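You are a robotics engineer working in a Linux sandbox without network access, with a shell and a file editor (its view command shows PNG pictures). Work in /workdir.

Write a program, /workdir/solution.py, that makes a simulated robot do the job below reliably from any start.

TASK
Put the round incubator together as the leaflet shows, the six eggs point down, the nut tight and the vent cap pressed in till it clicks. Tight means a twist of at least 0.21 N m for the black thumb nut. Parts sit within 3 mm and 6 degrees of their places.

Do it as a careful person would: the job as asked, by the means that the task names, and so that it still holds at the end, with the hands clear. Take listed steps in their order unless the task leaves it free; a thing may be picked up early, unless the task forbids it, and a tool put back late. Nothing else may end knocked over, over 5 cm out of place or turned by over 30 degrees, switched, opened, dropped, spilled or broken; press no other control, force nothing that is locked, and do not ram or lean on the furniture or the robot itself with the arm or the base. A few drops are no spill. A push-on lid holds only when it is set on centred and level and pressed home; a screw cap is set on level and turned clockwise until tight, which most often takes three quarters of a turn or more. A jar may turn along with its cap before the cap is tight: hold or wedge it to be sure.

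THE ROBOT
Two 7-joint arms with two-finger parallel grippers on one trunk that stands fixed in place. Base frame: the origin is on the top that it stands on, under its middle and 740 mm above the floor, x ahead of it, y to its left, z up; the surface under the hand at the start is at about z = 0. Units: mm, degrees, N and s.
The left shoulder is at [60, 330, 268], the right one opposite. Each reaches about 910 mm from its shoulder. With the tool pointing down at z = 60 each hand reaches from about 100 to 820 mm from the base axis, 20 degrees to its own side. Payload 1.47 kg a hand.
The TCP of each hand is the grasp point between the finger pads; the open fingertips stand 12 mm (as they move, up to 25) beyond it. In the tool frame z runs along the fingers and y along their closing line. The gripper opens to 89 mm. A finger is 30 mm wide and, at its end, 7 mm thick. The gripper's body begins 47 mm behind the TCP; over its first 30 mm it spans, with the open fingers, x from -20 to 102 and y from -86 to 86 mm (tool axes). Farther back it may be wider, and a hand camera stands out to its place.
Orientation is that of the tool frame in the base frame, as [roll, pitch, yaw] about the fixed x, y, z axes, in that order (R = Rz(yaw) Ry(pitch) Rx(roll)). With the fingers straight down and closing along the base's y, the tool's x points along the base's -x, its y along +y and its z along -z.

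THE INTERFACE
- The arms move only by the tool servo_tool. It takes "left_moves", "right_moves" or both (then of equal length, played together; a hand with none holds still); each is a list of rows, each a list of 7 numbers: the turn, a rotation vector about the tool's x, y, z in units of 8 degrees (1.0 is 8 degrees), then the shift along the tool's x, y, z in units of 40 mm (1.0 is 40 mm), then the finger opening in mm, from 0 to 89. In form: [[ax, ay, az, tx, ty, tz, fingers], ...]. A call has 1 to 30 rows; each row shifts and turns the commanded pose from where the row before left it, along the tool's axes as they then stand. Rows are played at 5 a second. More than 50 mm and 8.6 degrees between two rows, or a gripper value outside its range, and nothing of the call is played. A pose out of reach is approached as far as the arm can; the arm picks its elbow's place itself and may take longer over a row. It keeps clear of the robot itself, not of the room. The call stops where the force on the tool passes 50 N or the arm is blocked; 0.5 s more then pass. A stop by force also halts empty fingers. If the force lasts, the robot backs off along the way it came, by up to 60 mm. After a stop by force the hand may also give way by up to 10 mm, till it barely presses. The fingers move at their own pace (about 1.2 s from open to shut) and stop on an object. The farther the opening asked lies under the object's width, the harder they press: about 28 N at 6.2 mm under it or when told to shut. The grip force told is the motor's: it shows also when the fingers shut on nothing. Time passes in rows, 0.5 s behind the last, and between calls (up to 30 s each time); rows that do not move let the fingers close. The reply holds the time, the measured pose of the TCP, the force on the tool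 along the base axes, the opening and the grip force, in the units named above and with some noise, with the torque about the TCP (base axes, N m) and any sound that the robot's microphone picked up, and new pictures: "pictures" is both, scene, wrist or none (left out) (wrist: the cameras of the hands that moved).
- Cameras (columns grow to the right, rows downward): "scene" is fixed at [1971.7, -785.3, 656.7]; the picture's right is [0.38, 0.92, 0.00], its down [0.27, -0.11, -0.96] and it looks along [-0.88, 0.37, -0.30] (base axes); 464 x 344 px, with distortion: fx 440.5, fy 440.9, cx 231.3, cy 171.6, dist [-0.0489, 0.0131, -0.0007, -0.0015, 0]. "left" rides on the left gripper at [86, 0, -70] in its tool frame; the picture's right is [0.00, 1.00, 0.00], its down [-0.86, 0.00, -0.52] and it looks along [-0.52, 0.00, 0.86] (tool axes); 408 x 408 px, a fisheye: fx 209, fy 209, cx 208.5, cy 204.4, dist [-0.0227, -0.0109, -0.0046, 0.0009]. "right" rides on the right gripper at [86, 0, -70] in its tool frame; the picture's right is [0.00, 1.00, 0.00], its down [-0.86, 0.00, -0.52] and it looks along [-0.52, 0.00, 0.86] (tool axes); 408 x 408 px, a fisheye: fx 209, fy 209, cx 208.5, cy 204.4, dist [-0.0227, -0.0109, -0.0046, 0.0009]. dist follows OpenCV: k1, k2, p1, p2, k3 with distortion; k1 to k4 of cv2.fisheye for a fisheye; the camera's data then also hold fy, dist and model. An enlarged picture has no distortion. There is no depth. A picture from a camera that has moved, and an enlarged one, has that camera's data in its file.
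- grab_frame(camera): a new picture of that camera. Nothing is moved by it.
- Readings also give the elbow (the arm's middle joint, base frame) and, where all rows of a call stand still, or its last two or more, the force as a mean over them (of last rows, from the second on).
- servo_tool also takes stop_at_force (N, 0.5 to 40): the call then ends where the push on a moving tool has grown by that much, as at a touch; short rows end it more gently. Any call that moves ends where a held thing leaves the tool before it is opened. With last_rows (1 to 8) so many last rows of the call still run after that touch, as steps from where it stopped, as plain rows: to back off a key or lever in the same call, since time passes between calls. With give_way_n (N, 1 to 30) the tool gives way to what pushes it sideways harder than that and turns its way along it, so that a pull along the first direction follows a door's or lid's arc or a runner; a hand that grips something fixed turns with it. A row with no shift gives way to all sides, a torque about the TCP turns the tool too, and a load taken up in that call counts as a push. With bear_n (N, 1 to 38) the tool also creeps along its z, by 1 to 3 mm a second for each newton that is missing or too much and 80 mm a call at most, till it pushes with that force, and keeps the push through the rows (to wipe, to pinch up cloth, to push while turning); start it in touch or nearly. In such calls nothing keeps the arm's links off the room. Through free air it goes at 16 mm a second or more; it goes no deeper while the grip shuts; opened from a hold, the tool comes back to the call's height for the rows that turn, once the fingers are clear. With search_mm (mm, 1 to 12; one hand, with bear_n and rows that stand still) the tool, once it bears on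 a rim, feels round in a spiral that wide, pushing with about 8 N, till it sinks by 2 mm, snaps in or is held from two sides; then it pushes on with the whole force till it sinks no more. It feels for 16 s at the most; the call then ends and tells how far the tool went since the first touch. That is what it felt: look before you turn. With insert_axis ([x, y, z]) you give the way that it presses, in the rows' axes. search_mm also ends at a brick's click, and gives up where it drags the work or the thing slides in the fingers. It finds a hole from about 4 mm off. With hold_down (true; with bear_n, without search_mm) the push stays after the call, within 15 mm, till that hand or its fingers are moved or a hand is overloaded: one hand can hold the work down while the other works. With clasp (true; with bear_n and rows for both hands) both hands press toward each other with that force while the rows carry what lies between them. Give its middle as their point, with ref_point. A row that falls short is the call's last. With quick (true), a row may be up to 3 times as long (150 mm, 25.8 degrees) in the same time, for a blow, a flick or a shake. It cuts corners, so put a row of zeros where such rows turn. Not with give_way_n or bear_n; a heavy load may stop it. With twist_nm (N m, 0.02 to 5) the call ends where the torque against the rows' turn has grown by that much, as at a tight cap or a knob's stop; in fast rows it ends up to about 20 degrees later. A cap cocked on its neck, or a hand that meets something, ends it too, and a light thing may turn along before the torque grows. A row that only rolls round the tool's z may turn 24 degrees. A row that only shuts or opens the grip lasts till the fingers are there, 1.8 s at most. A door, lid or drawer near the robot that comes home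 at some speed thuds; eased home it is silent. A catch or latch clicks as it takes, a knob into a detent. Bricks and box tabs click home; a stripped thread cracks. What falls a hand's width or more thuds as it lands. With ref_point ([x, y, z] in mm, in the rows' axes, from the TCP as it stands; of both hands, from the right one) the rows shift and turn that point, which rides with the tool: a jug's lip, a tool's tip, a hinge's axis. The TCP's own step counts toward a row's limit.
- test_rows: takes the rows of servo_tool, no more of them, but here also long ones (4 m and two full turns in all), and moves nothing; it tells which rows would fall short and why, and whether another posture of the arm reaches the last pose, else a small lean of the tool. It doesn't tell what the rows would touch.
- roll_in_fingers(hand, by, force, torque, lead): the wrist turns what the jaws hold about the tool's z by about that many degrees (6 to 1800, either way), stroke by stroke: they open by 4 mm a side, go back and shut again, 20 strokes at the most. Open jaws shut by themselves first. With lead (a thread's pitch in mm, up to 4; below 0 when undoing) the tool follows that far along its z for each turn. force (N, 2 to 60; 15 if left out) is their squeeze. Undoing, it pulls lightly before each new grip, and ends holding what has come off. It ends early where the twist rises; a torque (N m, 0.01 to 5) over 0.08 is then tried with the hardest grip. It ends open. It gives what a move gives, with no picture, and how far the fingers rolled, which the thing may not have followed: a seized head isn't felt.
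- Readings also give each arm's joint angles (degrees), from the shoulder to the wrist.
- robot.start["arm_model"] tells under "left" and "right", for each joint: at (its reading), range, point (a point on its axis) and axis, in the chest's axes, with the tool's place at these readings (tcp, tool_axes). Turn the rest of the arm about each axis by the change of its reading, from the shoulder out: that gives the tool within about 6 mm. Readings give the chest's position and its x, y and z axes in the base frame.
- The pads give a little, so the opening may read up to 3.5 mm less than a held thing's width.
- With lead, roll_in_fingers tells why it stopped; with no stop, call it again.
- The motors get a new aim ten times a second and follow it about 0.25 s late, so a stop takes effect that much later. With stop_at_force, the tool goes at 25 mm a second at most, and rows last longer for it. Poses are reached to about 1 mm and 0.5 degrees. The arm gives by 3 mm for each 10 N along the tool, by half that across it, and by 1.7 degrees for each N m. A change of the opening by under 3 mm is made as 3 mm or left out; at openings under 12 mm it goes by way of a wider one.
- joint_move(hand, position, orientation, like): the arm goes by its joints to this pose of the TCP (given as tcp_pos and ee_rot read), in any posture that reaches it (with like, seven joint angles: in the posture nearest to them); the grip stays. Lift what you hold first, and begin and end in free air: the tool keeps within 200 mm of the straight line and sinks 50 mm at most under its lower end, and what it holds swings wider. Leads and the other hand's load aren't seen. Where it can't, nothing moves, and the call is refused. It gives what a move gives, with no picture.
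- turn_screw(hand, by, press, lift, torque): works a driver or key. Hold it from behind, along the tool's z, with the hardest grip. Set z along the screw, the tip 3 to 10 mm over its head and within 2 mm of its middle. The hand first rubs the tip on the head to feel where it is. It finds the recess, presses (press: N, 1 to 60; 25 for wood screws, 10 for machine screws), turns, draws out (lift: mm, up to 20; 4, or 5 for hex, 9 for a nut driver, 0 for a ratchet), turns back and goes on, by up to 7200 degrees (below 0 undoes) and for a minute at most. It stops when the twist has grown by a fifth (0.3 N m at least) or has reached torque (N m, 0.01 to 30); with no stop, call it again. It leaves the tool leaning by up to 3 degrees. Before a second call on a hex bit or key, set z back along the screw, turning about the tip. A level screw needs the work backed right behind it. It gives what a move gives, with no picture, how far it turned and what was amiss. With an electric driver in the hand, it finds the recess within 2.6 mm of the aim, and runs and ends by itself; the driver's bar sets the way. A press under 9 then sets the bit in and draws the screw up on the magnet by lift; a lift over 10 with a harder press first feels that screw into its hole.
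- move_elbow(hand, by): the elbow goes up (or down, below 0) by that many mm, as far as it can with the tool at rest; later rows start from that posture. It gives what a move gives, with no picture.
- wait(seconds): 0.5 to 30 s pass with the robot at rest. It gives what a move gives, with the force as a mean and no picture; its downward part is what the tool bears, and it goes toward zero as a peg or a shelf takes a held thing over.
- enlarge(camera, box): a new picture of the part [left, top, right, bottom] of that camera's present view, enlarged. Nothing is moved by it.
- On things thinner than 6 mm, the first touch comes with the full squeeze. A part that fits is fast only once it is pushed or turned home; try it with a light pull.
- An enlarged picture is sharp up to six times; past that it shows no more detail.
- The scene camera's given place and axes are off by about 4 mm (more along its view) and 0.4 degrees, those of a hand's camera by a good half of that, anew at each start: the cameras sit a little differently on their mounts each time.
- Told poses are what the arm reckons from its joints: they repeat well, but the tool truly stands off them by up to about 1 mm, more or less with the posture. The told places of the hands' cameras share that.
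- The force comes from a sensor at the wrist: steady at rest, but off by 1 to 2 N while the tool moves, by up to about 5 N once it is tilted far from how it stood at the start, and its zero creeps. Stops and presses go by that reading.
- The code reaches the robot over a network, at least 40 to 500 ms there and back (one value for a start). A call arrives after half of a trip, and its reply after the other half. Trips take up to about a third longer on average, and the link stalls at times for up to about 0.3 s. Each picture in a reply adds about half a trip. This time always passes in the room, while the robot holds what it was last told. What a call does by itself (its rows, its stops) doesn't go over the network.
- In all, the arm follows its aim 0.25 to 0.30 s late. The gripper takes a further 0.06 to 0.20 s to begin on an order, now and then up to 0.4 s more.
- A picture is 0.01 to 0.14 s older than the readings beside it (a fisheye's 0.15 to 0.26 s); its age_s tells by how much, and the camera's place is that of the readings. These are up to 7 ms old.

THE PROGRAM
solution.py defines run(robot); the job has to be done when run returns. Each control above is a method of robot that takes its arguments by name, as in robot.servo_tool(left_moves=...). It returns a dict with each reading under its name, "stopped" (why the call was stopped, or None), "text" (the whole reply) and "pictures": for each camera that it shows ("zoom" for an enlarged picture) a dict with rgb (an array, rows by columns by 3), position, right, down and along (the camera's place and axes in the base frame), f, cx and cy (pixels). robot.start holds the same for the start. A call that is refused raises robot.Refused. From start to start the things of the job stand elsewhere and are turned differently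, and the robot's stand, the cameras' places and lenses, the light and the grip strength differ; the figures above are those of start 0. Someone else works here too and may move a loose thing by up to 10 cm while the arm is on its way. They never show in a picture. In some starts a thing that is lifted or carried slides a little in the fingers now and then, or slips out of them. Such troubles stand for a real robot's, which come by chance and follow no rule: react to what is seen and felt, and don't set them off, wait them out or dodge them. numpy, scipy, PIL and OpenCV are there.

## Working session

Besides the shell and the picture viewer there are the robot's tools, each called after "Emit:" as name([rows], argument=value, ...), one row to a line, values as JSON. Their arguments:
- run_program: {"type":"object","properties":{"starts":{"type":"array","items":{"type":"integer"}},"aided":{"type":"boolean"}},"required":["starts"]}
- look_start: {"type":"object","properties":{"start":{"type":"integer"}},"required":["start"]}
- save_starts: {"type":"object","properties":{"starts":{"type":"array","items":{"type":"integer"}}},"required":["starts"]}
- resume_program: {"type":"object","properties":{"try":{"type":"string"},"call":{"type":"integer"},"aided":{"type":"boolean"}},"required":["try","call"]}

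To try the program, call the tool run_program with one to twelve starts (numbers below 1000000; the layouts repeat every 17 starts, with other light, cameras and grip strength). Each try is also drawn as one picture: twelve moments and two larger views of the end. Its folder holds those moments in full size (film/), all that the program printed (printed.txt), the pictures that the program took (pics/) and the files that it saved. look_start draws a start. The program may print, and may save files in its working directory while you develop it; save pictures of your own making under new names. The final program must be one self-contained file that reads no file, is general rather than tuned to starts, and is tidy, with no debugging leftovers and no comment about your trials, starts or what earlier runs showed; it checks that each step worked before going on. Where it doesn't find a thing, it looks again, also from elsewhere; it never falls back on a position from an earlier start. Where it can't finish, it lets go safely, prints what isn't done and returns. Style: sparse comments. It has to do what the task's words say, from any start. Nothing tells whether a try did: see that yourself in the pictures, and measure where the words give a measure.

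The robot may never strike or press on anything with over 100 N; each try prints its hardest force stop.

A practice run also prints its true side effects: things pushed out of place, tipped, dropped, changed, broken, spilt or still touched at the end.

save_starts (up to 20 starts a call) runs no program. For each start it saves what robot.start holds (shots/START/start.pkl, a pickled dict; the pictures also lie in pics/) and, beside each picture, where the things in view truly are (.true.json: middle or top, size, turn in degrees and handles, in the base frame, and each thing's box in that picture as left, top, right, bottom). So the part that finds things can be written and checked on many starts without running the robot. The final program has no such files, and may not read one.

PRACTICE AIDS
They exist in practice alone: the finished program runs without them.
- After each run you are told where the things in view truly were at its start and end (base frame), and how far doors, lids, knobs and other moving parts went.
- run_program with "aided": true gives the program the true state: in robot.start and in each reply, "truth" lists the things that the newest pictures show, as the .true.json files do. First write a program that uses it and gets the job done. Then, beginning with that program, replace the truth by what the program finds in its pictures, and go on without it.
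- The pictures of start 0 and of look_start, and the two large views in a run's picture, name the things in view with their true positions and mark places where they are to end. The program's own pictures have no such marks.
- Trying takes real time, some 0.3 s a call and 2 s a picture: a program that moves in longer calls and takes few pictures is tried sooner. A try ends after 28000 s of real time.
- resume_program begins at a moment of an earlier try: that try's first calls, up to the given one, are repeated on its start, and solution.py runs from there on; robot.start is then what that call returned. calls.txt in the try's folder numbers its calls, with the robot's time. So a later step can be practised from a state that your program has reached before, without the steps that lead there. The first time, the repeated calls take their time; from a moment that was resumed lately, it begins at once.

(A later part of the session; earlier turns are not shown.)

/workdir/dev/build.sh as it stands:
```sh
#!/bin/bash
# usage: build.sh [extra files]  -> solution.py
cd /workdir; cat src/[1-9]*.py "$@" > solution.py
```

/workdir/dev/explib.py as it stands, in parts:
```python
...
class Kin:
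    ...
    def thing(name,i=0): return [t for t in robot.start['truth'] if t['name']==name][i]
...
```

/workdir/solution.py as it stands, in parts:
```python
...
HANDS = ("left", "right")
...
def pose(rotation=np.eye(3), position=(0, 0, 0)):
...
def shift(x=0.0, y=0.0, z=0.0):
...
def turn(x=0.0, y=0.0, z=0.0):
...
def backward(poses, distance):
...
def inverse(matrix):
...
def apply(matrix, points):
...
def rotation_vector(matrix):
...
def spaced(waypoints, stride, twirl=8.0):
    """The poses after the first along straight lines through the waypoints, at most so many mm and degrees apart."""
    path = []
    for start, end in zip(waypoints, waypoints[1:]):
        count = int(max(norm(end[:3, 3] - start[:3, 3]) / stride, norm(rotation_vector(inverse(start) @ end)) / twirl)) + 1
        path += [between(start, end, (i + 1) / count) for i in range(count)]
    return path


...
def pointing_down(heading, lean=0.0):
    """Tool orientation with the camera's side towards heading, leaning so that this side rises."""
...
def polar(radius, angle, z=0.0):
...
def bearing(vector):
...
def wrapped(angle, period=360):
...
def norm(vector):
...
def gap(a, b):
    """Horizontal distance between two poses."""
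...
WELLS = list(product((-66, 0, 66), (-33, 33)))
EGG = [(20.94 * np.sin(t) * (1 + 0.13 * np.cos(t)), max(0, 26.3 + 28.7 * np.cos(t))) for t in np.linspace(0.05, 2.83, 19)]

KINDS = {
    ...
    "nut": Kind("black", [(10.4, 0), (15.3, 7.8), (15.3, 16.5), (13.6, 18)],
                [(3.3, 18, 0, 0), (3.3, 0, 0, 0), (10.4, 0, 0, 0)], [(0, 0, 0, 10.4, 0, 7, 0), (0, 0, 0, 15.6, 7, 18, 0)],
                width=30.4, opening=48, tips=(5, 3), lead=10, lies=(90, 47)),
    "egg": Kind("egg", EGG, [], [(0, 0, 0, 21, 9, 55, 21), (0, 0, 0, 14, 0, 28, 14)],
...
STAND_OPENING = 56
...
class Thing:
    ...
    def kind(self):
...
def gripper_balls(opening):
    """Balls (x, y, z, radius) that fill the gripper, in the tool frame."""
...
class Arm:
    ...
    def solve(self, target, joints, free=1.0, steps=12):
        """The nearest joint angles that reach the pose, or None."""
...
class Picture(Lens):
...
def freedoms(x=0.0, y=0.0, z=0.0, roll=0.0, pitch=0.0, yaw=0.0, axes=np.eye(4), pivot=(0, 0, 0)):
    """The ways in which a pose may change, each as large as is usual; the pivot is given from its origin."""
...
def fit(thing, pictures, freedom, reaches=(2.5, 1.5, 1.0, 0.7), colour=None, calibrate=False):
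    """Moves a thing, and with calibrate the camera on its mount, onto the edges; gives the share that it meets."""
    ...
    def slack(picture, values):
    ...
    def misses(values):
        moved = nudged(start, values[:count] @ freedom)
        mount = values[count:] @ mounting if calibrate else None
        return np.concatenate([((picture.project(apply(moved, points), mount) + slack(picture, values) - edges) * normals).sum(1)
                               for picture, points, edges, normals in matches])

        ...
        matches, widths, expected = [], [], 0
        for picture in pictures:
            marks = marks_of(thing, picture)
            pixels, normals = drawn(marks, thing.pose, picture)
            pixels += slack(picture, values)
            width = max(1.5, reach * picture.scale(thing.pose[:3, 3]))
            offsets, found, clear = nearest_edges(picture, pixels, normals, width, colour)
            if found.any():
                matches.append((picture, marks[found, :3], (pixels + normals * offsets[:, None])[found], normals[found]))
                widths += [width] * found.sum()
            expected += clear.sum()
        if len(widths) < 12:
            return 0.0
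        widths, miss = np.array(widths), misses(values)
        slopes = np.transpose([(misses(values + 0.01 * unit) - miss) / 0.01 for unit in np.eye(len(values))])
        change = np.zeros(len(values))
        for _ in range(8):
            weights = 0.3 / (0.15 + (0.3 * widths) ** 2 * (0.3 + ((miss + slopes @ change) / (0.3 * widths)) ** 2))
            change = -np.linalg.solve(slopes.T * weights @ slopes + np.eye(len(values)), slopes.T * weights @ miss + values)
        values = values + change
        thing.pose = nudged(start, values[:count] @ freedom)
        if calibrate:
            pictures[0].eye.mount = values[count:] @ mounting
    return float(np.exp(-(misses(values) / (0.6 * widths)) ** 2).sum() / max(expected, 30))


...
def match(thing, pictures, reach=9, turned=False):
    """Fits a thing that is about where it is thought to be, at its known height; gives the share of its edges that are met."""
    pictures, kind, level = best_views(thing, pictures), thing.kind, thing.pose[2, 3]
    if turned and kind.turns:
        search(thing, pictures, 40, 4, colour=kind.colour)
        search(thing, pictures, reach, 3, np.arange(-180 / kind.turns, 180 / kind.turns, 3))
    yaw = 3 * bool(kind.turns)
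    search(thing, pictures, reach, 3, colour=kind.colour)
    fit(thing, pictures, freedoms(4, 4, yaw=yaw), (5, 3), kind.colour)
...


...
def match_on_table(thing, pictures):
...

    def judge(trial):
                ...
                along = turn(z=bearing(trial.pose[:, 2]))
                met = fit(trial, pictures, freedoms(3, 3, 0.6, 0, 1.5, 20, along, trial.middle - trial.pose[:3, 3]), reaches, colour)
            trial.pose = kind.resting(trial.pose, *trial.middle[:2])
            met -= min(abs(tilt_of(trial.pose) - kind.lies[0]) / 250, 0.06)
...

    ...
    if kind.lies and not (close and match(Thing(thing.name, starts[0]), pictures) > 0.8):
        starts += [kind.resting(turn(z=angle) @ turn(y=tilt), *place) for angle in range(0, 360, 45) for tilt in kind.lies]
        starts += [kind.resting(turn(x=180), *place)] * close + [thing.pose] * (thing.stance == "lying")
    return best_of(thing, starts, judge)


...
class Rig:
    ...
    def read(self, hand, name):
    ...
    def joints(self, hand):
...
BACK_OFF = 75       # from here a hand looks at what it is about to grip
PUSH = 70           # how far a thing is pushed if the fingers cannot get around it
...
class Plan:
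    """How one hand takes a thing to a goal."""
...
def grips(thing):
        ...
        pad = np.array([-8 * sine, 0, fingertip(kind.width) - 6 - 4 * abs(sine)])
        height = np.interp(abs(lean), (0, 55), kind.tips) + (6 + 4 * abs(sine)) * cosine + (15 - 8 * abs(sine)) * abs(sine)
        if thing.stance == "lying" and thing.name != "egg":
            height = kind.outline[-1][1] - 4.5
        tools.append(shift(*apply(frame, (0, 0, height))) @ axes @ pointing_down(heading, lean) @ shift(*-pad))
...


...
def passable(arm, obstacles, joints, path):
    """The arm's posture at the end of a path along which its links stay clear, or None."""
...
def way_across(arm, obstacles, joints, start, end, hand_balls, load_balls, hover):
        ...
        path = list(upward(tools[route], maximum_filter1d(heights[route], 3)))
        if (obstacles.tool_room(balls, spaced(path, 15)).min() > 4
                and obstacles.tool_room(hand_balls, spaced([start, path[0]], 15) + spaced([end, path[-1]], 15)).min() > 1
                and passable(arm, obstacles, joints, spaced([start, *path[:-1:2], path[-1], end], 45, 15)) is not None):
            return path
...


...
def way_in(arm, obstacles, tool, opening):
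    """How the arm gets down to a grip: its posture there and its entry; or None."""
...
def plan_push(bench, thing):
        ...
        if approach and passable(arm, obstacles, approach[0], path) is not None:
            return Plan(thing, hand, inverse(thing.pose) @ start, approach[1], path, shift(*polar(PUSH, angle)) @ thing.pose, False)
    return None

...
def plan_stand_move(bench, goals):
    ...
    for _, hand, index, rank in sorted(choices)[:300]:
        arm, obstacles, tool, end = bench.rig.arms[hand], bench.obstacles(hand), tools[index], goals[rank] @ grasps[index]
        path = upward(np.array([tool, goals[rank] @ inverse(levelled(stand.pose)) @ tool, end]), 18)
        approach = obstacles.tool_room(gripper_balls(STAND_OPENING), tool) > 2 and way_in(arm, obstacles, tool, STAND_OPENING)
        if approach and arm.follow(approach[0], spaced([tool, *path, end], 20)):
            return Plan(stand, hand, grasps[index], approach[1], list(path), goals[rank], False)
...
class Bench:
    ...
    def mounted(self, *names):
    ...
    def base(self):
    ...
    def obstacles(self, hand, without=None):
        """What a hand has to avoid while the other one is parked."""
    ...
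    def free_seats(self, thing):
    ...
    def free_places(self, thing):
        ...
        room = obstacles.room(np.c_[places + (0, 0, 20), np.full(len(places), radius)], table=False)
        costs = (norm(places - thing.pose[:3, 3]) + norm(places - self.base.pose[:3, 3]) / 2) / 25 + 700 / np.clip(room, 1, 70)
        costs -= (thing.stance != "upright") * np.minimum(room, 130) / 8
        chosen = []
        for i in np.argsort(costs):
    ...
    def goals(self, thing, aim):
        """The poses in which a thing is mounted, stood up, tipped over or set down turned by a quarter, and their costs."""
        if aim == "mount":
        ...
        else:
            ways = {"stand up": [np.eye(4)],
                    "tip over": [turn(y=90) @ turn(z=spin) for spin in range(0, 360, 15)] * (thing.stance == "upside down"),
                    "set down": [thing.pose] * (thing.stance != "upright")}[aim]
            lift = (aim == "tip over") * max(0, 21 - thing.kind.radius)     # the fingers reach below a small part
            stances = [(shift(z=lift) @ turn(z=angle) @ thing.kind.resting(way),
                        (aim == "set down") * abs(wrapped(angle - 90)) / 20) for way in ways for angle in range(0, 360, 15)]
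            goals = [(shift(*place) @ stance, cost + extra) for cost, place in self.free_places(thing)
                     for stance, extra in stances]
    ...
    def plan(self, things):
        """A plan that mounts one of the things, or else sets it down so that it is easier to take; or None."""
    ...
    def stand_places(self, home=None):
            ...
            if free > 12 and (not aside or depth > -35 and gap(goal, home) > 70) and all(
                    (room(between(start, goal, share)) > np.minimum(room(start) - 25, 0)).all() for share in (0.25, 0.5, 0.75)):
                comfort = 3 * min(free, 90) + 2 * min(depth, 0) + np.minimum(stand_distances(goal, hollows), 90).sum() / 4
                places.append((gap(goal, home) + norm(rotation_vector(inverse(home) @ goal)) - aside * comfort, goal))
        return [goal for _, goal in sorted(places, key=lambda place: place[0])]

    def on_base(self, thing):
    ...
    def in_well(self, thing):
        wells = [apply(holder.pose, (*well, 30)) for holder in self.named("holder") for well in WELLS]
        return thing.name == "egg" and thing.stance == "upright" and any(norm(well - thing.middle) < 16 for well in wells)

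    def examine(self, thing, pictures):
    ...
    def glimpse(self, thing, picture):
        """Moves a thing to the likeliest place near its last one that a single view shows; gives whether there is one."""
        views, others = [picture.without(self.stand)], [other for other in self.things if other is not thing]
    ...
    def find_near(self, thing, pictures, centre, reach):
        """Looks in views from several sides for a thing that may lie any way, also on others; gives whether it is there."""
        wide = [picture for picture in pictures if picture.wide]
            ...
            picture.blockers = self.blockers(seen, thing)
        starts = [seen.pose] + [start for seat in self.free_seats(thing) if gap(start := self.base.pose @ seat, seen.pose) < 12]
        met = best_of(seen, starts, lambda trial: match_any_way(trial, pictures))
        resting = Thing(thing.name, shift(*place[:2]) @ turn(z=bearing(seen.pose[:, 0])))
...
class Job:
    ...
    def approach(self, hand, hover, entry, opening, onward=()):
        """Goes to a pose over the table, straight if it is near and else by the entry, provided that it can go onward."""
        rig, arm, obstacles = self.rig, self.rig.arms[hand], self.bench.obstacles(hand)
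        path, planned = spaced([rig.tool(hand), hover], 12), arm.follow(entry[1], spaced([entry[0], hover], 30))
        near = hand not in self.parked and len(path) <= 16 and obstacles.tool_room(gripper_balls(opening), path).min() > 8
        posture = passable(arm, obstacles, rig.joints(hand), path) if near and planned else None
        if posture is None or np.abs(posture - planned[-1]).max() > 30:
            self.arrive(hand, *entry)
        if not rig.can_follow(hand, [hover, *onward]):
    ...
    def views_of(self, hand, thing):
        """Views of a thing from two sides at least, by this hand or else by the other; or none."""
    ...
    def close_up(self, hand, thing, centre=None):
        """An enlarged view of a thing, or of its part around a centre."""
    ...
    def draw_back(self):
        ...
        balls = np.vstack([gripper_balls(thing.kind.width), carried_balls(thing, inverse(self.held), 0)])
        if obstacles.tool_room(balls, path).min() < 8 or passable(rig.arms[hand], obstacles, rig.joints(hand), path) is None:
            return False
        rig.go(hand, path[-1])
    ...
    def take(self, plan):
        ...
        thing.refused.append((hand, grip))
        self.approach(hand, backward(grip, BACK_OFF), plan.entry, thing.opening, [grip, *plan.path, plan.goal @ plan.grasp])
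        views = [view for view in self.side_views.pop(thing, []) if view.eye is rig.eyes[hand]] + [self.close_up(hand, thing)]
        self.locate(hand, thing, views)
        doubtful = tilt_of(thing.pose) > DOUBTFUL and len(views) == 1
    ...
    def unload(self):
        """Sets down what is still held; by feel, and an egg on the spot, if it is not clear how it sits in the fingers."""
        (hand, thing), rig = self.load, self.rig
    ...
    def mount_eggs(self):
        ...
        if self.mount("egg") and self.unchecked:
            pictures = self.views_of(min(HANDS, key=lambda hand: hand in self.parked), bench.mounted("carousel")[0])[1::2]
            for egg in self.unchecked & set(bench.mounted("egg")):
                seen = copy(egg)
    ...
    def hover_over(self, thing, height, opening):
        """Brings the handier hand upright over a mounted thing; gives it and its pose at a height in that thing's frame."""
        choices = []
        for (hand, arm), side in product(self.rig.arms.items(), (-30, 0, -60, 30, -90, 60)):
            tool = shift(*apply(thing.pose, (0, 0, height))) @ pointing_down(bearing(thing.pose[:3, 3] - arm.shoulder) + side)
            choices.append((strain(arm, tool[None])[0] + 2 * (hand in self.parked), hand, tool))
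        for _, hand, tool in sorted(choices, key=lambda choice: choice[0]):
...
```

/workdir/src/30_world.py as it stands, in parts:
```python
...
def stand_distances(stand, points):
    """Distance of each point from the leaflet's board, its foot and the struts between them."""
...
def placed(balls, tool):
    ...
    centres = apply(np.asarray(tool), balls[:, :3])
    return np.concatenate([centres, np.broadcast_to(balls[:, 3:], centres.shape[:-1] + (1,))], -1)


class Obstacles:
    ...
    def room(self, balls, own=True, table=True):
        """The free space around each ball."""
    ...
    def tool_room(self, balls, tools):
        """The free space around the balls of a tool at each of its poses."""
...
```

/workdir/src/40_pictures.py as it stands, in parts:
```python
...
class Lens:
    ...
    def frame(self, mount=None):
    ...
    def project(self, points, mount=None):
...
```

```bash
cd /workdir; cp solution.py /tmp/before.py; cat > /tmp/e.py <<'E'
import sys,glob
def rep(a,b):
    hits=[f for f in glob.glob('/workdir/src/*.py') if a in open(f).read()]
    assert len(hits)==1,(a,hits); s=open(hits[0]).read(); assert s.count(a)==1,a
    open(hits[0],'w').write(s.replace(a,b))
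rep('''        count = int(max(norm(end[:3, 3] - start[:3, 3]) / stride, norm(rotation_vector(inverse(start) @ end)) / twirl)) + 1
''','''        distance, angle = norm(end[:3, 3] - start[:3, 3]), norm(rotation_vector(inverse(start) @ end))
        count = int(max(distance / stride, angle / twirl)) + 1
''')
rep('''28.7 * np.cos(t))) for t in np.linspace(0.05, 2.83, 19)]''','''28.7 * np.cos(t)))
       for t in np.linspace(0.05, 2.83, 19)]''')
rep('''(10.4, 0, 0, 0)], [(0, 0, 0, 10.4, 0, 7, 0)''','''(10.4, 0, 0, 0)],
                [(0, 0, 0, 10.4, 0, 7, 0)''')
rep('''        return np.concatenate([((picture.project(apply(moved, points), mount) + slack(picture, values) - edges) * normals).sum(1)
                               for picture, points, edges, normals in matches])''','''        return np.concatenate([
            ((picture.project(apply(moved, points), mount) + slack(picture, values) - edges) * normals).sum(1)
            for picture, points, edges, normals in matches])''')
rep('''                matches.append((picture, marks[found, :3], (pixels + normals * offsets[:, None])[found], normals[found]))
''','''                edges = pixels + normals * offsets[:, None]
                matches.append((picture, marks[found, :3], edges[found], normals[found]))
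''')
rep('''            change = -np.linalg.solve(slopes.T * weights @ slopes + np.eye(len(values)), slopes.T * weights @ miss + values)
''','''            weighted = slopes.T * weights
            change = -np.linalg.solve(weighted @ slopes + np.eye(len(values)), weighted @ miss + values)
''')
rep('''"""Fits a thing that is about where it is thought to be, at its known height; gives the share of its edges that are met."""''','''"""Fits a thing near its supposed place, at its known height; gives the share of its edges that are met."""''')
rep('''                met = fit(trial, pictures, freedoms(3, 3, 0.6, 0, 1.5, 20, along, trial.middle - trial.pose[:3, 3]), reaches, colour)
''','''                rolling = freedoms(3, 3, 0.6, 0, 1.5, 20, along, trial.middle - trial.pose[:3, 3])
                met = fit(trial, pictures, rolling, reaches, colour)
''')
rep('''turn(y=tilt), *place) for angle in range(0, 360, 45) for tilt in kind.lies]''','''turn(y=tilt), *place)
                   for angle in range(0, 360, 45) for tilt in kind.lies]''')
rep('''        height = np.interp(abs(lean), (0, 55), kind.tips) + (6 + 4 * abs(sine)) * cosine + (15 - 8 * abs(sine)) * abs(sine)
''','''        height = np.interp(abs(lean), (0, 55), kind.tips)
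        height += (6 + 4 * abs(sine)) * cosine + (15 - 8 * abs(sine)) * abs(sine)
''')
rep('''        if (obstacles.tool_room(balls, spaced(path, 15)).min() > 4
                and obstacles.tool_room(hand_balls, spaced([start, path[0]], 15) + spaced([end, path[-1]], 15)).min() > 1
''','''        lifts = spaced([start, path[0]], 15) + spaced([end, path[-1]], 15)
        if (obstacles.tool_room(balls, spaced(path, 15)).min() > 4 and obstacles.tool_room(hand_balls, lifts).min() > 1
''')
rep('''            return Plan(thing, hand, inverse(thing.pose) @ start, approach[1], path, shift(*polar(PUSH, angle)) @ thing.pose, False)
''','''            goal = shift(*polar(PUSH, angle)) @ thing.pose
            return Plan(thing, hand, inverse(thing.pose) @ start, approach[1], path, goal, False)
''')
rep('''        arm, obstacles, tool, end = bench.rig.arms[hand], bench.obstacles(hand), tools[index], goals[rank] @ grasps[index]
''','''        arm, obstacles = bench.rig.arms[hand], bench.obstacles(hand)
        tool, end = tools[index], goals[rank] @ grasps[index]
''')
rep('''        approach = obstacles.tool_room(gripper_balls(STAND_OPENING), tool) > 2 and way_in(arm, obstacles, tool, STAND_OPENING)
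''','''        free = obstacles.tool_room(gripper_balls(STAND_OPENING), tool) > 2
        approach = free and way_in(arm, obstacles, tool, STAND_OPENING)
''')
rep('''        costs = (norm(places - thing.pose[:3, 3]) + norm(places - self.base.pose[:3, 3]) / 2) / 25 + 700 / np.clip(room, 1, 70)
        costs -= (thing.stance != "upright") * np.minimum(room, 130) / 8
''','''        costs = (norm(places - thing.pose[:3, 3]) + norm(places - self.base.pose[:3, 3]) / 2) / 25
        costs += 700 / np.clip(room, 1, 70) - (thing.stance != "upright") * np.minimum(room, 130) / 8
''')
rep('''"""The poses in which a thing is mounted, stood up, tipped over or set down turned by a quarter, and their costs."""''','''"""The poses in which a thing is mounted, stood up, tipped over or set down turned, and their costs."""''')
rep('''            ways = {"stand up": [np.eye(4)],
                    "tip over": [turn(y=90) @ turn(z=spin) for spin in range(0, 360, 15)] * (thing.stance == "upside down"),
''','''            lying = [turn(y=90) @ turn(z=spin) for spin in range(0, 360, 15)]
            ways = {"stand up": [np.eye(4)],
                    "tip over": lying * (thing.stance == "upside down"),
''')
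rep('''abs(wrapped(angle - 90)) / 20) for way in ways for angle in range(0, 360, 15)]''','''abs(wrapped(angle - 90)) / 20)
                       for way in ways for angle in range(0, 360, 15)]''')
rep('''np.minimum(room(start) - 25, 0)).all() for share in (0.25, 0.5, 0.75)):
                comfort = 3 * min(free, 90) + 2 * min(depth, 0) + np.minimum(stand_distances(goal, hollows), 90).sum() / 4
''','''np.minimum(room(start) - 25, 0)).all()
                    for share in (0.25, 0.5, 0.75)):
                uncovered = np.minimum(stand_distances(goal, hollows), 90).sum()
                comfort = 3 * min(free, 90) + 2 * min(depth, 0) + uncovered / 4
''')
rep('''        return thing.name == "egg" and thing.stance == "upright" and any(norm(well - thing.middle) < 16 for well in wells)
''','''        near = any(norm(well - thing.middle) < 16 for well in wells)
        return near and thing.name == "egg" and thing.stance == "upright"
''')
rep('''"""Moves a thing to the likeliest place near its last one that a single view shows; gives whether there is one."""''','''"""Moves a thing to the likeliest place nearby that a single view shows; gives whether there is one."""''')
rep('''"""Looks in views from several sides for a thing that may lie any way, also on others; gives whether it is there."""''','''"""Looks from several sides for a thing that may lie any way, also on others; gives whether it is there."""''')
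rep('''        starts = [seen.pose] + [start for seat in self.free_seats(thing) if gap(start := self.base.pose @ seat, seen.pose) < 12]
''','''        seats = [self.base.pose @ seat for seat in self.free_seats(thing)]
        starts = [seen.pose] + [seat for seat in seats if gap(seat, seen.pose) < 12]
''')
rep('''"""Goes to a pose over the table, straight if it is near and else by the entry, provided that it can go onward."""''','''"""Goes to a pose over the table, straight if it is near and else by the entry, if it can go onward."""''')
rep('''        near = hand not in self.parked and len(path) <= 16 and obstacles.tool_room(gripper_balls(opening), path).min() > 8
        posture = passable(arm, obstacles, rig.joints(hand), path) if near and planned else None
''','''        near = hand not in self.parked and len(path) <= 16
        straight = near and planned and obstacles.tool_room(gripper_balls(opening), path).min() > 8
        posture = passable(arm, obstacles, rig.joints(hand), path) if straight else None
''')
rep('''        if obstacles.tool_room(balls, path).min() < 8 or passable(rig.arms[hand], obstacles, rig.joints(hand), path) is None:
''','''        if (obstacles.tool_room(balls, path).min() < 8
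                or passable(rig.arms[hand], obstacles, rig.joints(hand), path) is None):
''')
rep('''        self.approach(hand, backward(grip, BACK_OFF), plan.entry, thing.opening, [grip, *plan.path, plan.goal @ plan.grasp])
        views = [view for view in self.side_views.pop(thing, []) if view.eye is rig.eyes[hand]] + [self.close_up(hand, thing)]
''','''        onward = [grip, *plan.path, plan.goal @ plan.grasp]
        self.approach(hand, backward(grip, BACK_OFF), plan.entry, thing.opening, onward)
        views = [view for view in self.side_views.pop(thing, []) if view.eye is rig.eyes[hand]]
        views.append(self.close_up(hand, thing))
''')
rep('''"""Sets down what is still held; by feel, and an egg on the spot, if it is not clear how it sits in the fingers."""''','''"""Sets down what is still held; by feel, and an egg on the spot, if it is not clear how it sits."""''')
rep('''            pictures = self.views_of(min(HANDS, key=lambda hand: hand in self.parked), bench.mounted("carousel")[0])[1::2]
''','''            working = min(HANDS, key=lambda hand: hand in self.parked)
            pictures = self.views_of(working, bench.mounted("carousel")[0])[1::2]
''')
rep('''"""Brings the handier hand upright over a mounted thing; gives it and its pose at a height in that thing's frame."""''','''"""Brings the handier hand upright over a mounted thing; gives it and its pose at a height on that thing."""''')
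rep('''            tool = shift(*apply(thing.pose, (0, 0, height))) @ pointing_down(bearing(thing.pose[:3, 3] - arm.shoulder) + side)
''','''            heading = bearing(thing.pose[:3, 3] - arm.shoulder) + side
            tool = shift(*apply(thing.pose, (0, 0, height))) @ pointing_down(heading)
''')
E
python /tmp/e.py; sed -i -e :a -e '/^\n*$/{$d;N;ba' -e '}' src/*.py; head -c 60 src/30_world.py | od -c | head -2; head -c 60 src/40_pictures.py | od -c | head -2
python - <<'E'
import glob
for f in sorted(glob.glob('/workdir/src/[2-9]*.py')):
    s=open(f).read().lstrip('\n'); open(f,'w').write('\n\n'+s)
E
dev/build.sh; python dev/lint.py; python -c "import solution"; grep -n -B3 '^# -----' solution.py | head -60; grep -n '#' solution.py | grep -v -- '-----' | cut -c1-160
```

```text
0000000  \n   #       -   -   -   -   -   -   -   -   -   -   -   -   -
0000020   -   -   -   -   -   -   -   -   -   -   -   -   -   -   -   -
0000000  \n   #       -   -   -   -   -   -   -   -   -   -   -   -   -
0000020   -   -   -   -   -   -   -   -   -   -   -   -   -   -   -   -
once: []
2256 lines; 0 over 120
30-        self.hand, self.thing = hand, thing
31-
32-
33:# ---------------------------------------------------------------- geometry
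--
130-    return norm(a[:2, 3] - b[:2, 3])
131-
132-
133:# ---------------------------------------------------------------- the parts
--
254-                or min(abs(tilt_of(self.pose) - tilt) for tilt in (0, 180, *self.kind.lies)) > 8)
255-
256-
257:# ---------------------------------------------------------------- the robot
--
362-        return np.array(balls)
363-
364-
365:# ---------------------------------------------------------------- the room
--
442-        return min(self.room(balls, own=False).min(), self.room(balls[:, :4]).min())
443-
444-
445:# ---------------------------------------------------------------- pictures
--
606-    return kernel / kernel.sum()
607-
608-
609:# ---------------------------------------------------------------- fitting shapes to edges
--
773-    return float(np.exp(-(misses(values) / (0.6 * widths)) ** 2).sum() / max(expected, 30))
774-
775-
776:# ---------------------------------------------------------------- finding things
--
1011-                           for tilt, heading in [(0, 0), *product(tilts, range(0, 360, 45))]], judge)
1012-
1013-
1014:# ---------------------------------------------------------------- the controls
--
1125-        return picture
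1126-
1127-
1128:# ---------------------------------------------------------------- planning
--
1414-    return None
1415-
1416-
1417:# ---------------------------------------------------------------- what is known of the table
--
1660-        return True
1661-
1662-
1663:# ---------------------------------------------------------------- the job
138:    outline: list                   # (radius, height) of the coloured body of revolution
139:    rims: list                      # (radius, height, x, y) of sharp circles, seen from below only at height 0
140:    solids: list                    # (x, y, inner radius, outer radius, bottom, top, rounding)
141:    width: float = 0                # where it is gripped
144:    tips: tuple = (0, 0)            # height of the fingertips on it in an upright and in a leaning grasp
145:    lead: float = 8                 # how far over its seat it meets its guide
146:    sag: float = 14                 # room that is left under it in case it slides in the fingers
147:    turns: int = 0                  # how many of its turns look alike; 0 for all
148:    lies: tuple = ()                # the tilts at which it can lie on its side
219:# The leaflet's stand, seen from the side as (y, z): the front edge, the board's top and the foot's rear edge.
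229:    seat: np.ndarray = None                         # its pose in the base's frame, once it is mounted
230:    refused: list = field(default_factory=list)     # tool poses that did not work where it lies now
303:        self.shoulder, self.sense = self.points[0], np.sign(self.axes[0, 2])    # the arms are mirror images
447:WOOD = np.array([0.30, -0.31])      # the table's log(red / green) and log(blue / green) in neutral light
505:        self.blockers = ()          # solids that may stand between the camera and what is looked for
611:SLACK = 0.6         # how far the views from different postures of an arm disagree
729:    # Close views from different postures of the arm may each be off by a little.
1025:        self.crashes = 0            # how often something was heard to break
1130:HIGH = 400          # at this height the hands are clear of everything on the table
1131:BACK_OFF = 75       # from here a hand looks at what it is about to grip
1132:PUSH = 70           # how far a thing is pushed if the fingers cannot get around it
1133:CELL = 15           # the spacing of the places through which ways are sought
1141:    grasp: np.ndarray       # the tool in the thing's frame
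1142:    entry: tuple            # the pose that the hand comes down from, and the arm's posture there
1144:    goal: np.ndarray        # the thing's pose at the end
1426:BERTH = 55          # how far the robot keeps its arms from each other
1427:DOUBTFUL = 3.5      # a part that seems to lean more than this in one view is looked at from other sides
1428:ASKEW = 4.5         # a part that still leans more than this may be out of tolerance
1438:        self.counts = dict(COUNTS)  # of the things that are whole
1439:        self.mistakes = []          # things as they were thought to lie where they were then not found
1500:            lift = (aim == "tip over") * max(0, 21 - thing.kind.radius)     # the fingers reach below a small part
1543:        hollows = foot[foot[:, 2] > 22] * (1, 1, 0)       # a part may be hidden here
1666:SEATED = 4.5        # a part that stops higher than this over its seat is not in
1668:NUT_HOME = 76       # the nut's height when it is run down
1670:TIGHT = 0.29        # N m, with a margin for the noise in the readings
1678:        self.load = None            # the working hand and the thing that it holds
1679:        self.held = None            # that thing's pose in the tool frame
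1680:        self.missed = {}            # things that were not found in their places, and by which hand
1681:        self.side_views = {}        # of things that have fallen over and were not touched since
1682:        self.unchecked = set()      # parts that were seen in their seats from one side only
1683:        self.base_seen = False      # whether the base was looked for since the last part went on
1684:        self.searches = 0           # how often since then no part was found that could be taken
1685:        self.stand_home = None      # where the leaflet's stand belongs, once it has been lifted aside
1687:    # Getting about with empty hands
1743:    # Looking
1917:    # Handling
2096:    # The steps
```

Emit:
run_program(starts=[1003,1004,1005,1006,1007,1008])

```text
start 1003: the program ran to its end; ended at 1078 s after 480 calls; force stops 0; side effects: none; picture: runs/070_start1003/film.png
truly, at the start (base frame, mm): round incubator base middle [420.0, -53.0, 46.0], turned 0.0 degrees; water pot middle [429.0, 99.0, 13.0], turned -82.0 degrees; water pot middle [416.0, -295.0, 13.0], turned 166.0 degrees; water pot middle [52.0, 111.0, 13.0], turned 13.0 degrees; egg carousel middle [181.0, -25.0, 17.0], turned -7.0 degrees; hatching egg middle [589.0, -67.0, 31.0], turned 0.0 degrees; hatching egg middle [672.0, -195.0, 27.0], turned 57.0 degrees; hatching egg middle [517.0, -274.0, 27.0], turned -169.0 degrees; hatching egg middle [802.0, -112.0, 27.0], turned -90.0 degrees; hatching egg middle [692.0, -321.0, 27.0], turned 13.0 degrees; hatching egg middle [425.0, -220.0, 27.0], turned -91.0 degrees; clear dome middle [634.0, 80.0, 48.0], turned -1.0 degrees; black thumb nut middle [328.0, -311.0, 9.0], turned 57.0 degrees;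 vent cap middle [48.0, -239.0, 13.0], turned 148.0 degrees; hatching egg holder middle [655.0, -100.0, 13.0], turned 0.0 degrees; leaflet middle [423.0, 314.0, 133.0], turned 0.0 degrees
truly, at the end (base frame, mm): round incubator base middle [420.0, -53.0, 46.0], turned 0.0 degrees; water pot middle [376.0, -19.0, 27.0], turned -67.0 degrees; water pot middle [421.0, -96.0, 27.0], turned -134.0 degrees; water pot middle [465.0, -19.0, 27.0], turned 73.0 degrees; egg carousel middle [420.0, -44.0, 59.0], turned -60.0 degrees; hatching egg middle [478.0, -44.0, 73.0], turned 5.0 degrees; hatching egg middle [390.0, 5.0, 73.0], turned 117.0 degrees; hatching egg middle [362.0, -45.0, 73.0], turned 161.0 degrees; hatching egg middle [449.0, 6.0, 73.0], turned -44.0 degrees; hatching egg middle [449.0, -94.0, 73.0], turned 28.0 degrees; hatching egg middle [391.0, -94.0, 73.0], turned -76.0 degrees; clear dome middle [421.0, -45.0, 96.0], turned -22.0 degrees; black thumb nut middle [420.0, -45.0, 85.0], turned 73.0 degrees; vent cap middle [421.0, -45.0, 146.0], turned 148.0 degrees; leaflet middle [423.0, 314.0, 133.0], turned 0.0 degrees
The incubator is put together.

start 1004: the program ran to its end; ended at 1046 s after 622 calls; force stops 0; side effects: none; picture: runs/070_start1004/film.png
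truly, at the start (base frame, mm): round incubator base middle [474.0, 48.0, 46.0], turned 180.0 degrees; water pot middle [687.0, 176.0, 13.0], turned -77.0 degrees; water pot middle [605.0, -39.0, 13.0], turned -179.0 degrees; water pot middle [618.0, 110.0, 13.0], turned 161.0 degrees; egg carousel middle [796.0, -38.0, 17.0], turned 121.0 degrees; hatching egg middle [648.0, -46.0, 21.0], turned -64.0 degrees; hatching egg middle [97.0, 103.0, 27.0], turned 49.0 degrees; hatching egg middle [151.0, 216.0, 27.0], turned 109.0 degrees; hatching egg middle [311.0, 156.0, 32.0], turned 176.0 degrees; hatching egg middle [415.0, 266.0, 27.0], turned -23.0 degrees; hatching egg middle [297.0, 225.0, 27.0], turned -80.0 degrees; clear dome middle [277.0, -36.0, 48.0], turned -150.0 degrees; black thumb nut middle [713.0, 355.0, 9.0], turned 148.0 degrees; vent cap middle [810.0, 127.0, 13.0], turned 0.0 degrees; hatching egg holder middle [242.0, 132.0, 13.0], turned 174.0 degrees; leaflet middle [797.0, -259.0, 147.0], turned 135.0 degrees
truly, at the end (base frame, mm): round incubator base middle [474.0, 48.0, 46.0], turned 180.0 degrees; egg carousel middle [474.0, 39.0, 59.0], turned 120.0 degrees; hatching egg middle [503.0, -11.0, 73.0], turned -141.0 degrees; hatching egg middle [445.0, -11.0, 73.0], turned 49.0 degrees; hatching egg middle [416.0, 40.0, 73.0], turned 170.0 degrees; hatching egg middle [445.0, 89.0, 73.0], turned -125.0 degrees; hatching egg middle [503.0, 90.0, 73.0], turned 7.0 degrees; hatching egg middle [532.0, 40.0, 73.0], turned -79.0 degrees; clear dome middle [474.0, 39.0, 96.0], turned -136.0 degrees; black thumb nut middle [473.0, 40.0, 85.0], turned 104.0 degrees; vent cap middle [474.0, 39.0, 146.0], turned -15.0 degrees
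The incubator is put together.

start 1005: the program ran to its end; ended at 799 s after 426 calls; force stops 0; side effects: none; picture: runs/070_start1005/film.png
truly, at the start (base frame, mm): round incubator base middle [480.0, 53.0, 46.0], turned -180.0 degrees; water pot middle [502.0, 239.0, 13.0], turned 1.0 degrees; water pot middle [718.0, 87.0, 13.0], turned -44.0 degrees; water pot middle [815.0, 228.0, 13.0], turned 125.0 degrees; egg carousel middle [765.0, -65.0, 17.0], turned 95.0 degrees; hatching egg middle [372.0, 294.0, 27.0], turned 133.0 degrees; hatching egg middle [258.0, 60.0, 31.0], turned -180.0 degrees; hatching egg middle [256.0, 223.0, 27.0], turned 22.0 degrees; hatching egg middle [520.0, -99.0, 27.0], turned -21.0 degrees; hatching egg middle [84.0, 177.0, 27.0], turned 172.0 degrees; hatching egg middle [259.0, 290.0, 27.0], turned -88.0 degrees; clear dome middle [260.0, -90.0, 48.0], turned -180.0 degrees; black thumb nut middle [644.0, 101.0, 9.0], turned -101.0 degrees; vent cap middle [843.0, 138.0, 13.0], turned -120.0 degrees; leaflet middle [426.0, -307.0, 133.0], turned -178.0 degrees; hatching egg holder middle [257.0, 93.0, 13.0], turned -180.0 degrees
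truly, at the end (base frame, mm): round incubator base middle [480.0, 53.0, 46.0], turned 180.0 degrees; egg carousel middle [480.0, 45.0, 59.0], turned 120.0 degrees; hatching egg middle [509.0, 96.0, 73.0], turned 149.0 degrees; hatching egg middle [422.0, 44.0, 73.0], turned -179.0 degrees; hatching egg middle [452.0, -5.0, 73.0], turned 22.0 degrees; hatching egg middle [510.0, -5.0, 73.0], turned -22.0 degrees; hatching egg middle [538.0, 45.0, 73.0], turned 172.0 degrees; hatching egg middle [451.0, 96.0, 73.0], turned -28.0 degrees; clear dome middle [480.0, 46.0, 96.0], turned -180.0 degrees; black thumb nut middle [480.0, 45.0, 85.0], turned -123.0 degrees; vent cap middle [480.0, 46.0, 146.0], turned -135.0 degrees; leaflet middle [426.0, -307.0, 133.0], turned -178.0 degrees
The incubator is put together.

start 1006: the program ran to its end; ended at 1052 s after 475 calls; force stops 0; side effects: ri hatch3 broken; picture: runs/070_start1006/film.png
truly, at the start (base frame, mm): round incubator base middle [430.0, 53.0, 46.0], turned -180.0 degrees; water pot middle [610.0, 189.0, 13.0], turned 73.0 degrees; water pot middle [825.0, 29.0, 13.0], turned -91.0 degrees; water pot middle [756.0, 196.0, 13.0], turned -143.0 degrees; egg carousel middle [649.0, 7.0, 17.0], turned -177.0 degrees; hatching egg middle [318.0, 234.0, 27.0], turned 72.0 degrees; hatching egg middle [415.0, 214.0, 27.0], turned 38.0 degrees; hatching egg middle [226.0, 311.0, 27.0], turned -21.0 degrees; hatching egg middle [367.0, -99.0, 27.0], turned -168.0 degrees; hatching egg middle [247.0, 216.0, 27.0], turned 28.0 degrees; hatching egg middle [50.0, 98.0, 27.0], turned -168.0 degrees; clear dome middle [210.0, -90.0, 48.0], turned -180.0 degrees; black thumb nut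 middle [786.0, -63.0, 9.0], turned 159.0 degrees; vent cap middle [469.0, -155.0, 13.0], turned 9.0 degrees; leaflet middle [404.0, -305.0, 133.0], turned -178.0 degrees; hatching egg holder middle [195.0, 100.0, 13.0], turned 180.0 degrees
truly, at the end (base frame, mm): round incubator base middle [430.0, 53.0, 46.0], turned 180.0 degrees; egg carousel middle [429.0, 45.0, 59.0], turned 180.0 degrees; hatching egg middle [458.0, 95.0, 73.0], turned 101.0 degrees; hatching egg middle [401.0, 96.0, 73.0], turned 24.0 degrees; hatching egg middle [487.0, 45.0, 74.0], turned -51.0 degrees; hatching egg middle [-1272.0, 8916.0, -60734.0], turned -143.0 degrees; hatching egg middle [371.0, 46.0, 73.0], turned 68.0 degrees; hatching egg middle [400.0, -4.0, 73.0], turned -5.0 degrees; clear dome middle [430.0, 47.0, 96.0], turned 165.0 degrees; black thumb nut middle [430.0, 45.0, 85.0], turned 174.0 degrees; vent cap middle [430.0, 47.0, 146.0], turned 24.0 degrees; leaflet middle [404.0, -305.0, 133.0], turned -178.0 degrees
the pot is not where it was expected
the right hand did not get through: stopped in row 15 (right hand): the held thing left the tool; the commanded pose is now the measured one
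an egg has broken
the left hand did not get through: stopped in row 5 (left hand): the held thing left the tool; the commanded pose is now the measured one
Not done: replace the broken egg

start 1007: the program ran to its end; ended at 967 s after 482 calls; force stops 0; side effects: none; picture: runs/070_start1007/film.png
truly, at the start (base frame, mm): round incubator base middle [430.0, 53.0, 46.0], turned -180.0 degrees; water pot middle [456.0, 253.0, 13.0], turned 32.0 degrees; water pot middle [797.0, 97.0, 13.0], turned -179.0 degrees; water pot middle [871.0, 164.0, 13.0], turned -24.0 degrees; egg carousel middle [657.0, -78.0, 17.0], turned 175.0 degrees; hatching egg middle [429.0, -133.0, 27.0], turned 58.0 degrees; hatching egg middle [214.0, 322.0, 27.0], turned 36.0 degrees; hatching egg middle [129.0, 67.0, 31.0], turned -180.0 degrees; hatching egg middle [378.0, 215.0, 27.0], turned -148.0 degrees; hatching egg middle [356.0, 300.0, 27.0], turned 61.0 degrees; hatching egg middle [55.0, 91.0, 27.0], turned -168.0 degrees; clear dome middle [210.0, -98.0, 48.0], turned -174.0 degrees; black thumb nut middle [659.0, 75.0, 9.0], turned -3.0 degrees; vent cap middle [598.0, 80.0, 13.0], turned -73.0 degrees; leaflet middle [430.0, -319.0, 133.0], turned -180.0 degrees; hatching egg holder middle [195.0, 100.0, 13.0], turned -180.0 degrees
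truly, at the end (base frame, mm): round incubator base middle [430.0, 53.0, 46.0], turned 180.0 degrees; egg carousel middle [429.0, 45.0, 59.0], turned 180.0 degrees; hatching egg middle [400.0, -4.0, 73.0], turned 72.0 degrees; hatching egg middle [371.0, 45.0, 73.0], turned -69.0 degrees; hatching egg middle [458.0, -5.0, 73.0], turned -120.0 degrees; hatching egg middle [401.0, 96.0, 73.0], turned -164.0 degrees; hatching egg middle [459.0, 95.0, 73.0], turned 76.0 degrees; hatching egg middle [487.0, 44.0, 73.0], turned -138.0 degrees; clear dome middle [430.0, 46.0, 96.0], turned 171.0 degrees; black thumb nut middle [430.0, 45.0, 85.0], turned -17.0 degrees; vent cap middle [430.0, 46.0, 146.0], turned -73.0 degrees; leaflet middle [430.0, -319.0, 133.0], turned -180.0 degrees
The incubator is put together.

start 1008: the program ran to its end; ended at 981 s after 515 calls; force stops 0; side effects: none; picture: runs/070_start1008/film.png
truly, at the start (base frame, mm): round incubator base middle [480.0, 53.0, 46.0], turned -180.0 degrees; water pot middle [357.0, 218.0, 13.0], turned -73.0 degrees; water pot middle [572.0, 261.0, 13.0], turned -156.0 degrees; water pot middle [746.0, 133.0, 13.0], turned 8.0 degrees; egg carousel middle [823.0, -28.0, 17.0], turned -67.0 degrees; hatching egg middle [459.0, -96.0, 27.0], turned 11.0 degrees; hatching egg middle [475.0, 278.0, 27.0], turned -92.0 degrees; hatching egg middle [224.0, 338.0, 27.0], turned 115.0 degrees; hatching egg middle [306.0, 129.0, 31.0], turned -179.0 degrees; hatching egg middle [131.0, 141.0, 27.0], turned 84.0 degrees; hatching egg middle [403.0, 292.0, 27.0], turned 27.0 degrees; clear dome middle [250.0, -95.0, 48.0], turned 172.0 degrees; black thumb nut middle [848.0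, 125.0, 9.0], turned 61.0 degrees; vent cap middle [647.0, 156.0, 13.0], turned 19.0 degrees; hatching egg holder middle [240.0, 95.0, 13.0], turned -179.0 degrees; leaflet middle [590.0, -253.0, 133.0], turned 180.0 degrees
truly, at the end (base frame, mm): round incubator base middle [480.0, 53.0, 46.0], turned 180.0 degrees; egg carousel middle [479.0, 45.0, 59.0], turned -60.0 degrees; hatching egg middle [450.0, -5.0, 73.0], turned -4.0 degrees; hatching egg middle [509.0, 95.0, 73.0], turned -77.0 degrees; hatching egg middle [508.0, -5.0, 73.0], turned -49.0 degrees; hatching egg middle [450.0, 96.0, 73.0], turned -179.0 degrees; hatching egg middle [421.0, 45.0, 73.0], turned -33.0 degrees; hatching egg middle [538.0, 45.0, 73.0], turned -3.0 degrees; clear dome middle [480.0, 46.0, 96.0], turned 172.0 degrees; black thumb nut middle [480.0, 45.0, 85.0], turned 30.0 degrees; vent cap middle [480.0, 46.0, 146.0], turned 4.0 degrees; leaflet middle [590.0, -253.0, 133.0], turned 180.0 degrees
the left hand did not get through: out of reach
no way onward with the egg was found
the left hand did not get through: out of reach
the left hand did not get through: out of reach
the left hand did not get through: out of reach
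the left hand did not get through: out of reach
the left hand did not get through: out of reach
the left hand did not get through: out of reach
the left hand did not get through: out of reach
the left hand did not get through: out of reach
the left hand did not get through: out of reach
the left hand did not get through: out of reach
the left hand did not get through: out of reach
the left hand did not get through: out of reach
the left hand did not get through: out of reach
the left hand did not get through: out of reach
the left hand did not get through: out of reach
the left hand did not get through: out of reach
the left hand did not get through: out of reach
the left hand did not get through: out of reach
The incubator is put together.
```

```bash
cd /workdir; ls runs/070_start1006; ls runs/070_start1006/pics | wc -l; ls runs/070_start1006/pics | head; cat runs/070_start1008/calls.txt | awk '{print $1,$2,$4}' | sed -n 230,420p | paste - - - - - - | column -t
```

```text
calls.txt
film
film.png
pics
printed.txt
solution.py
250
000_left.json
000_left.png
000_right.json
000_right.png
000_scene.json
000_scene.png
009_left.json
009_left.png
013_left.json
013_left.pngbash: column: command not found
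```

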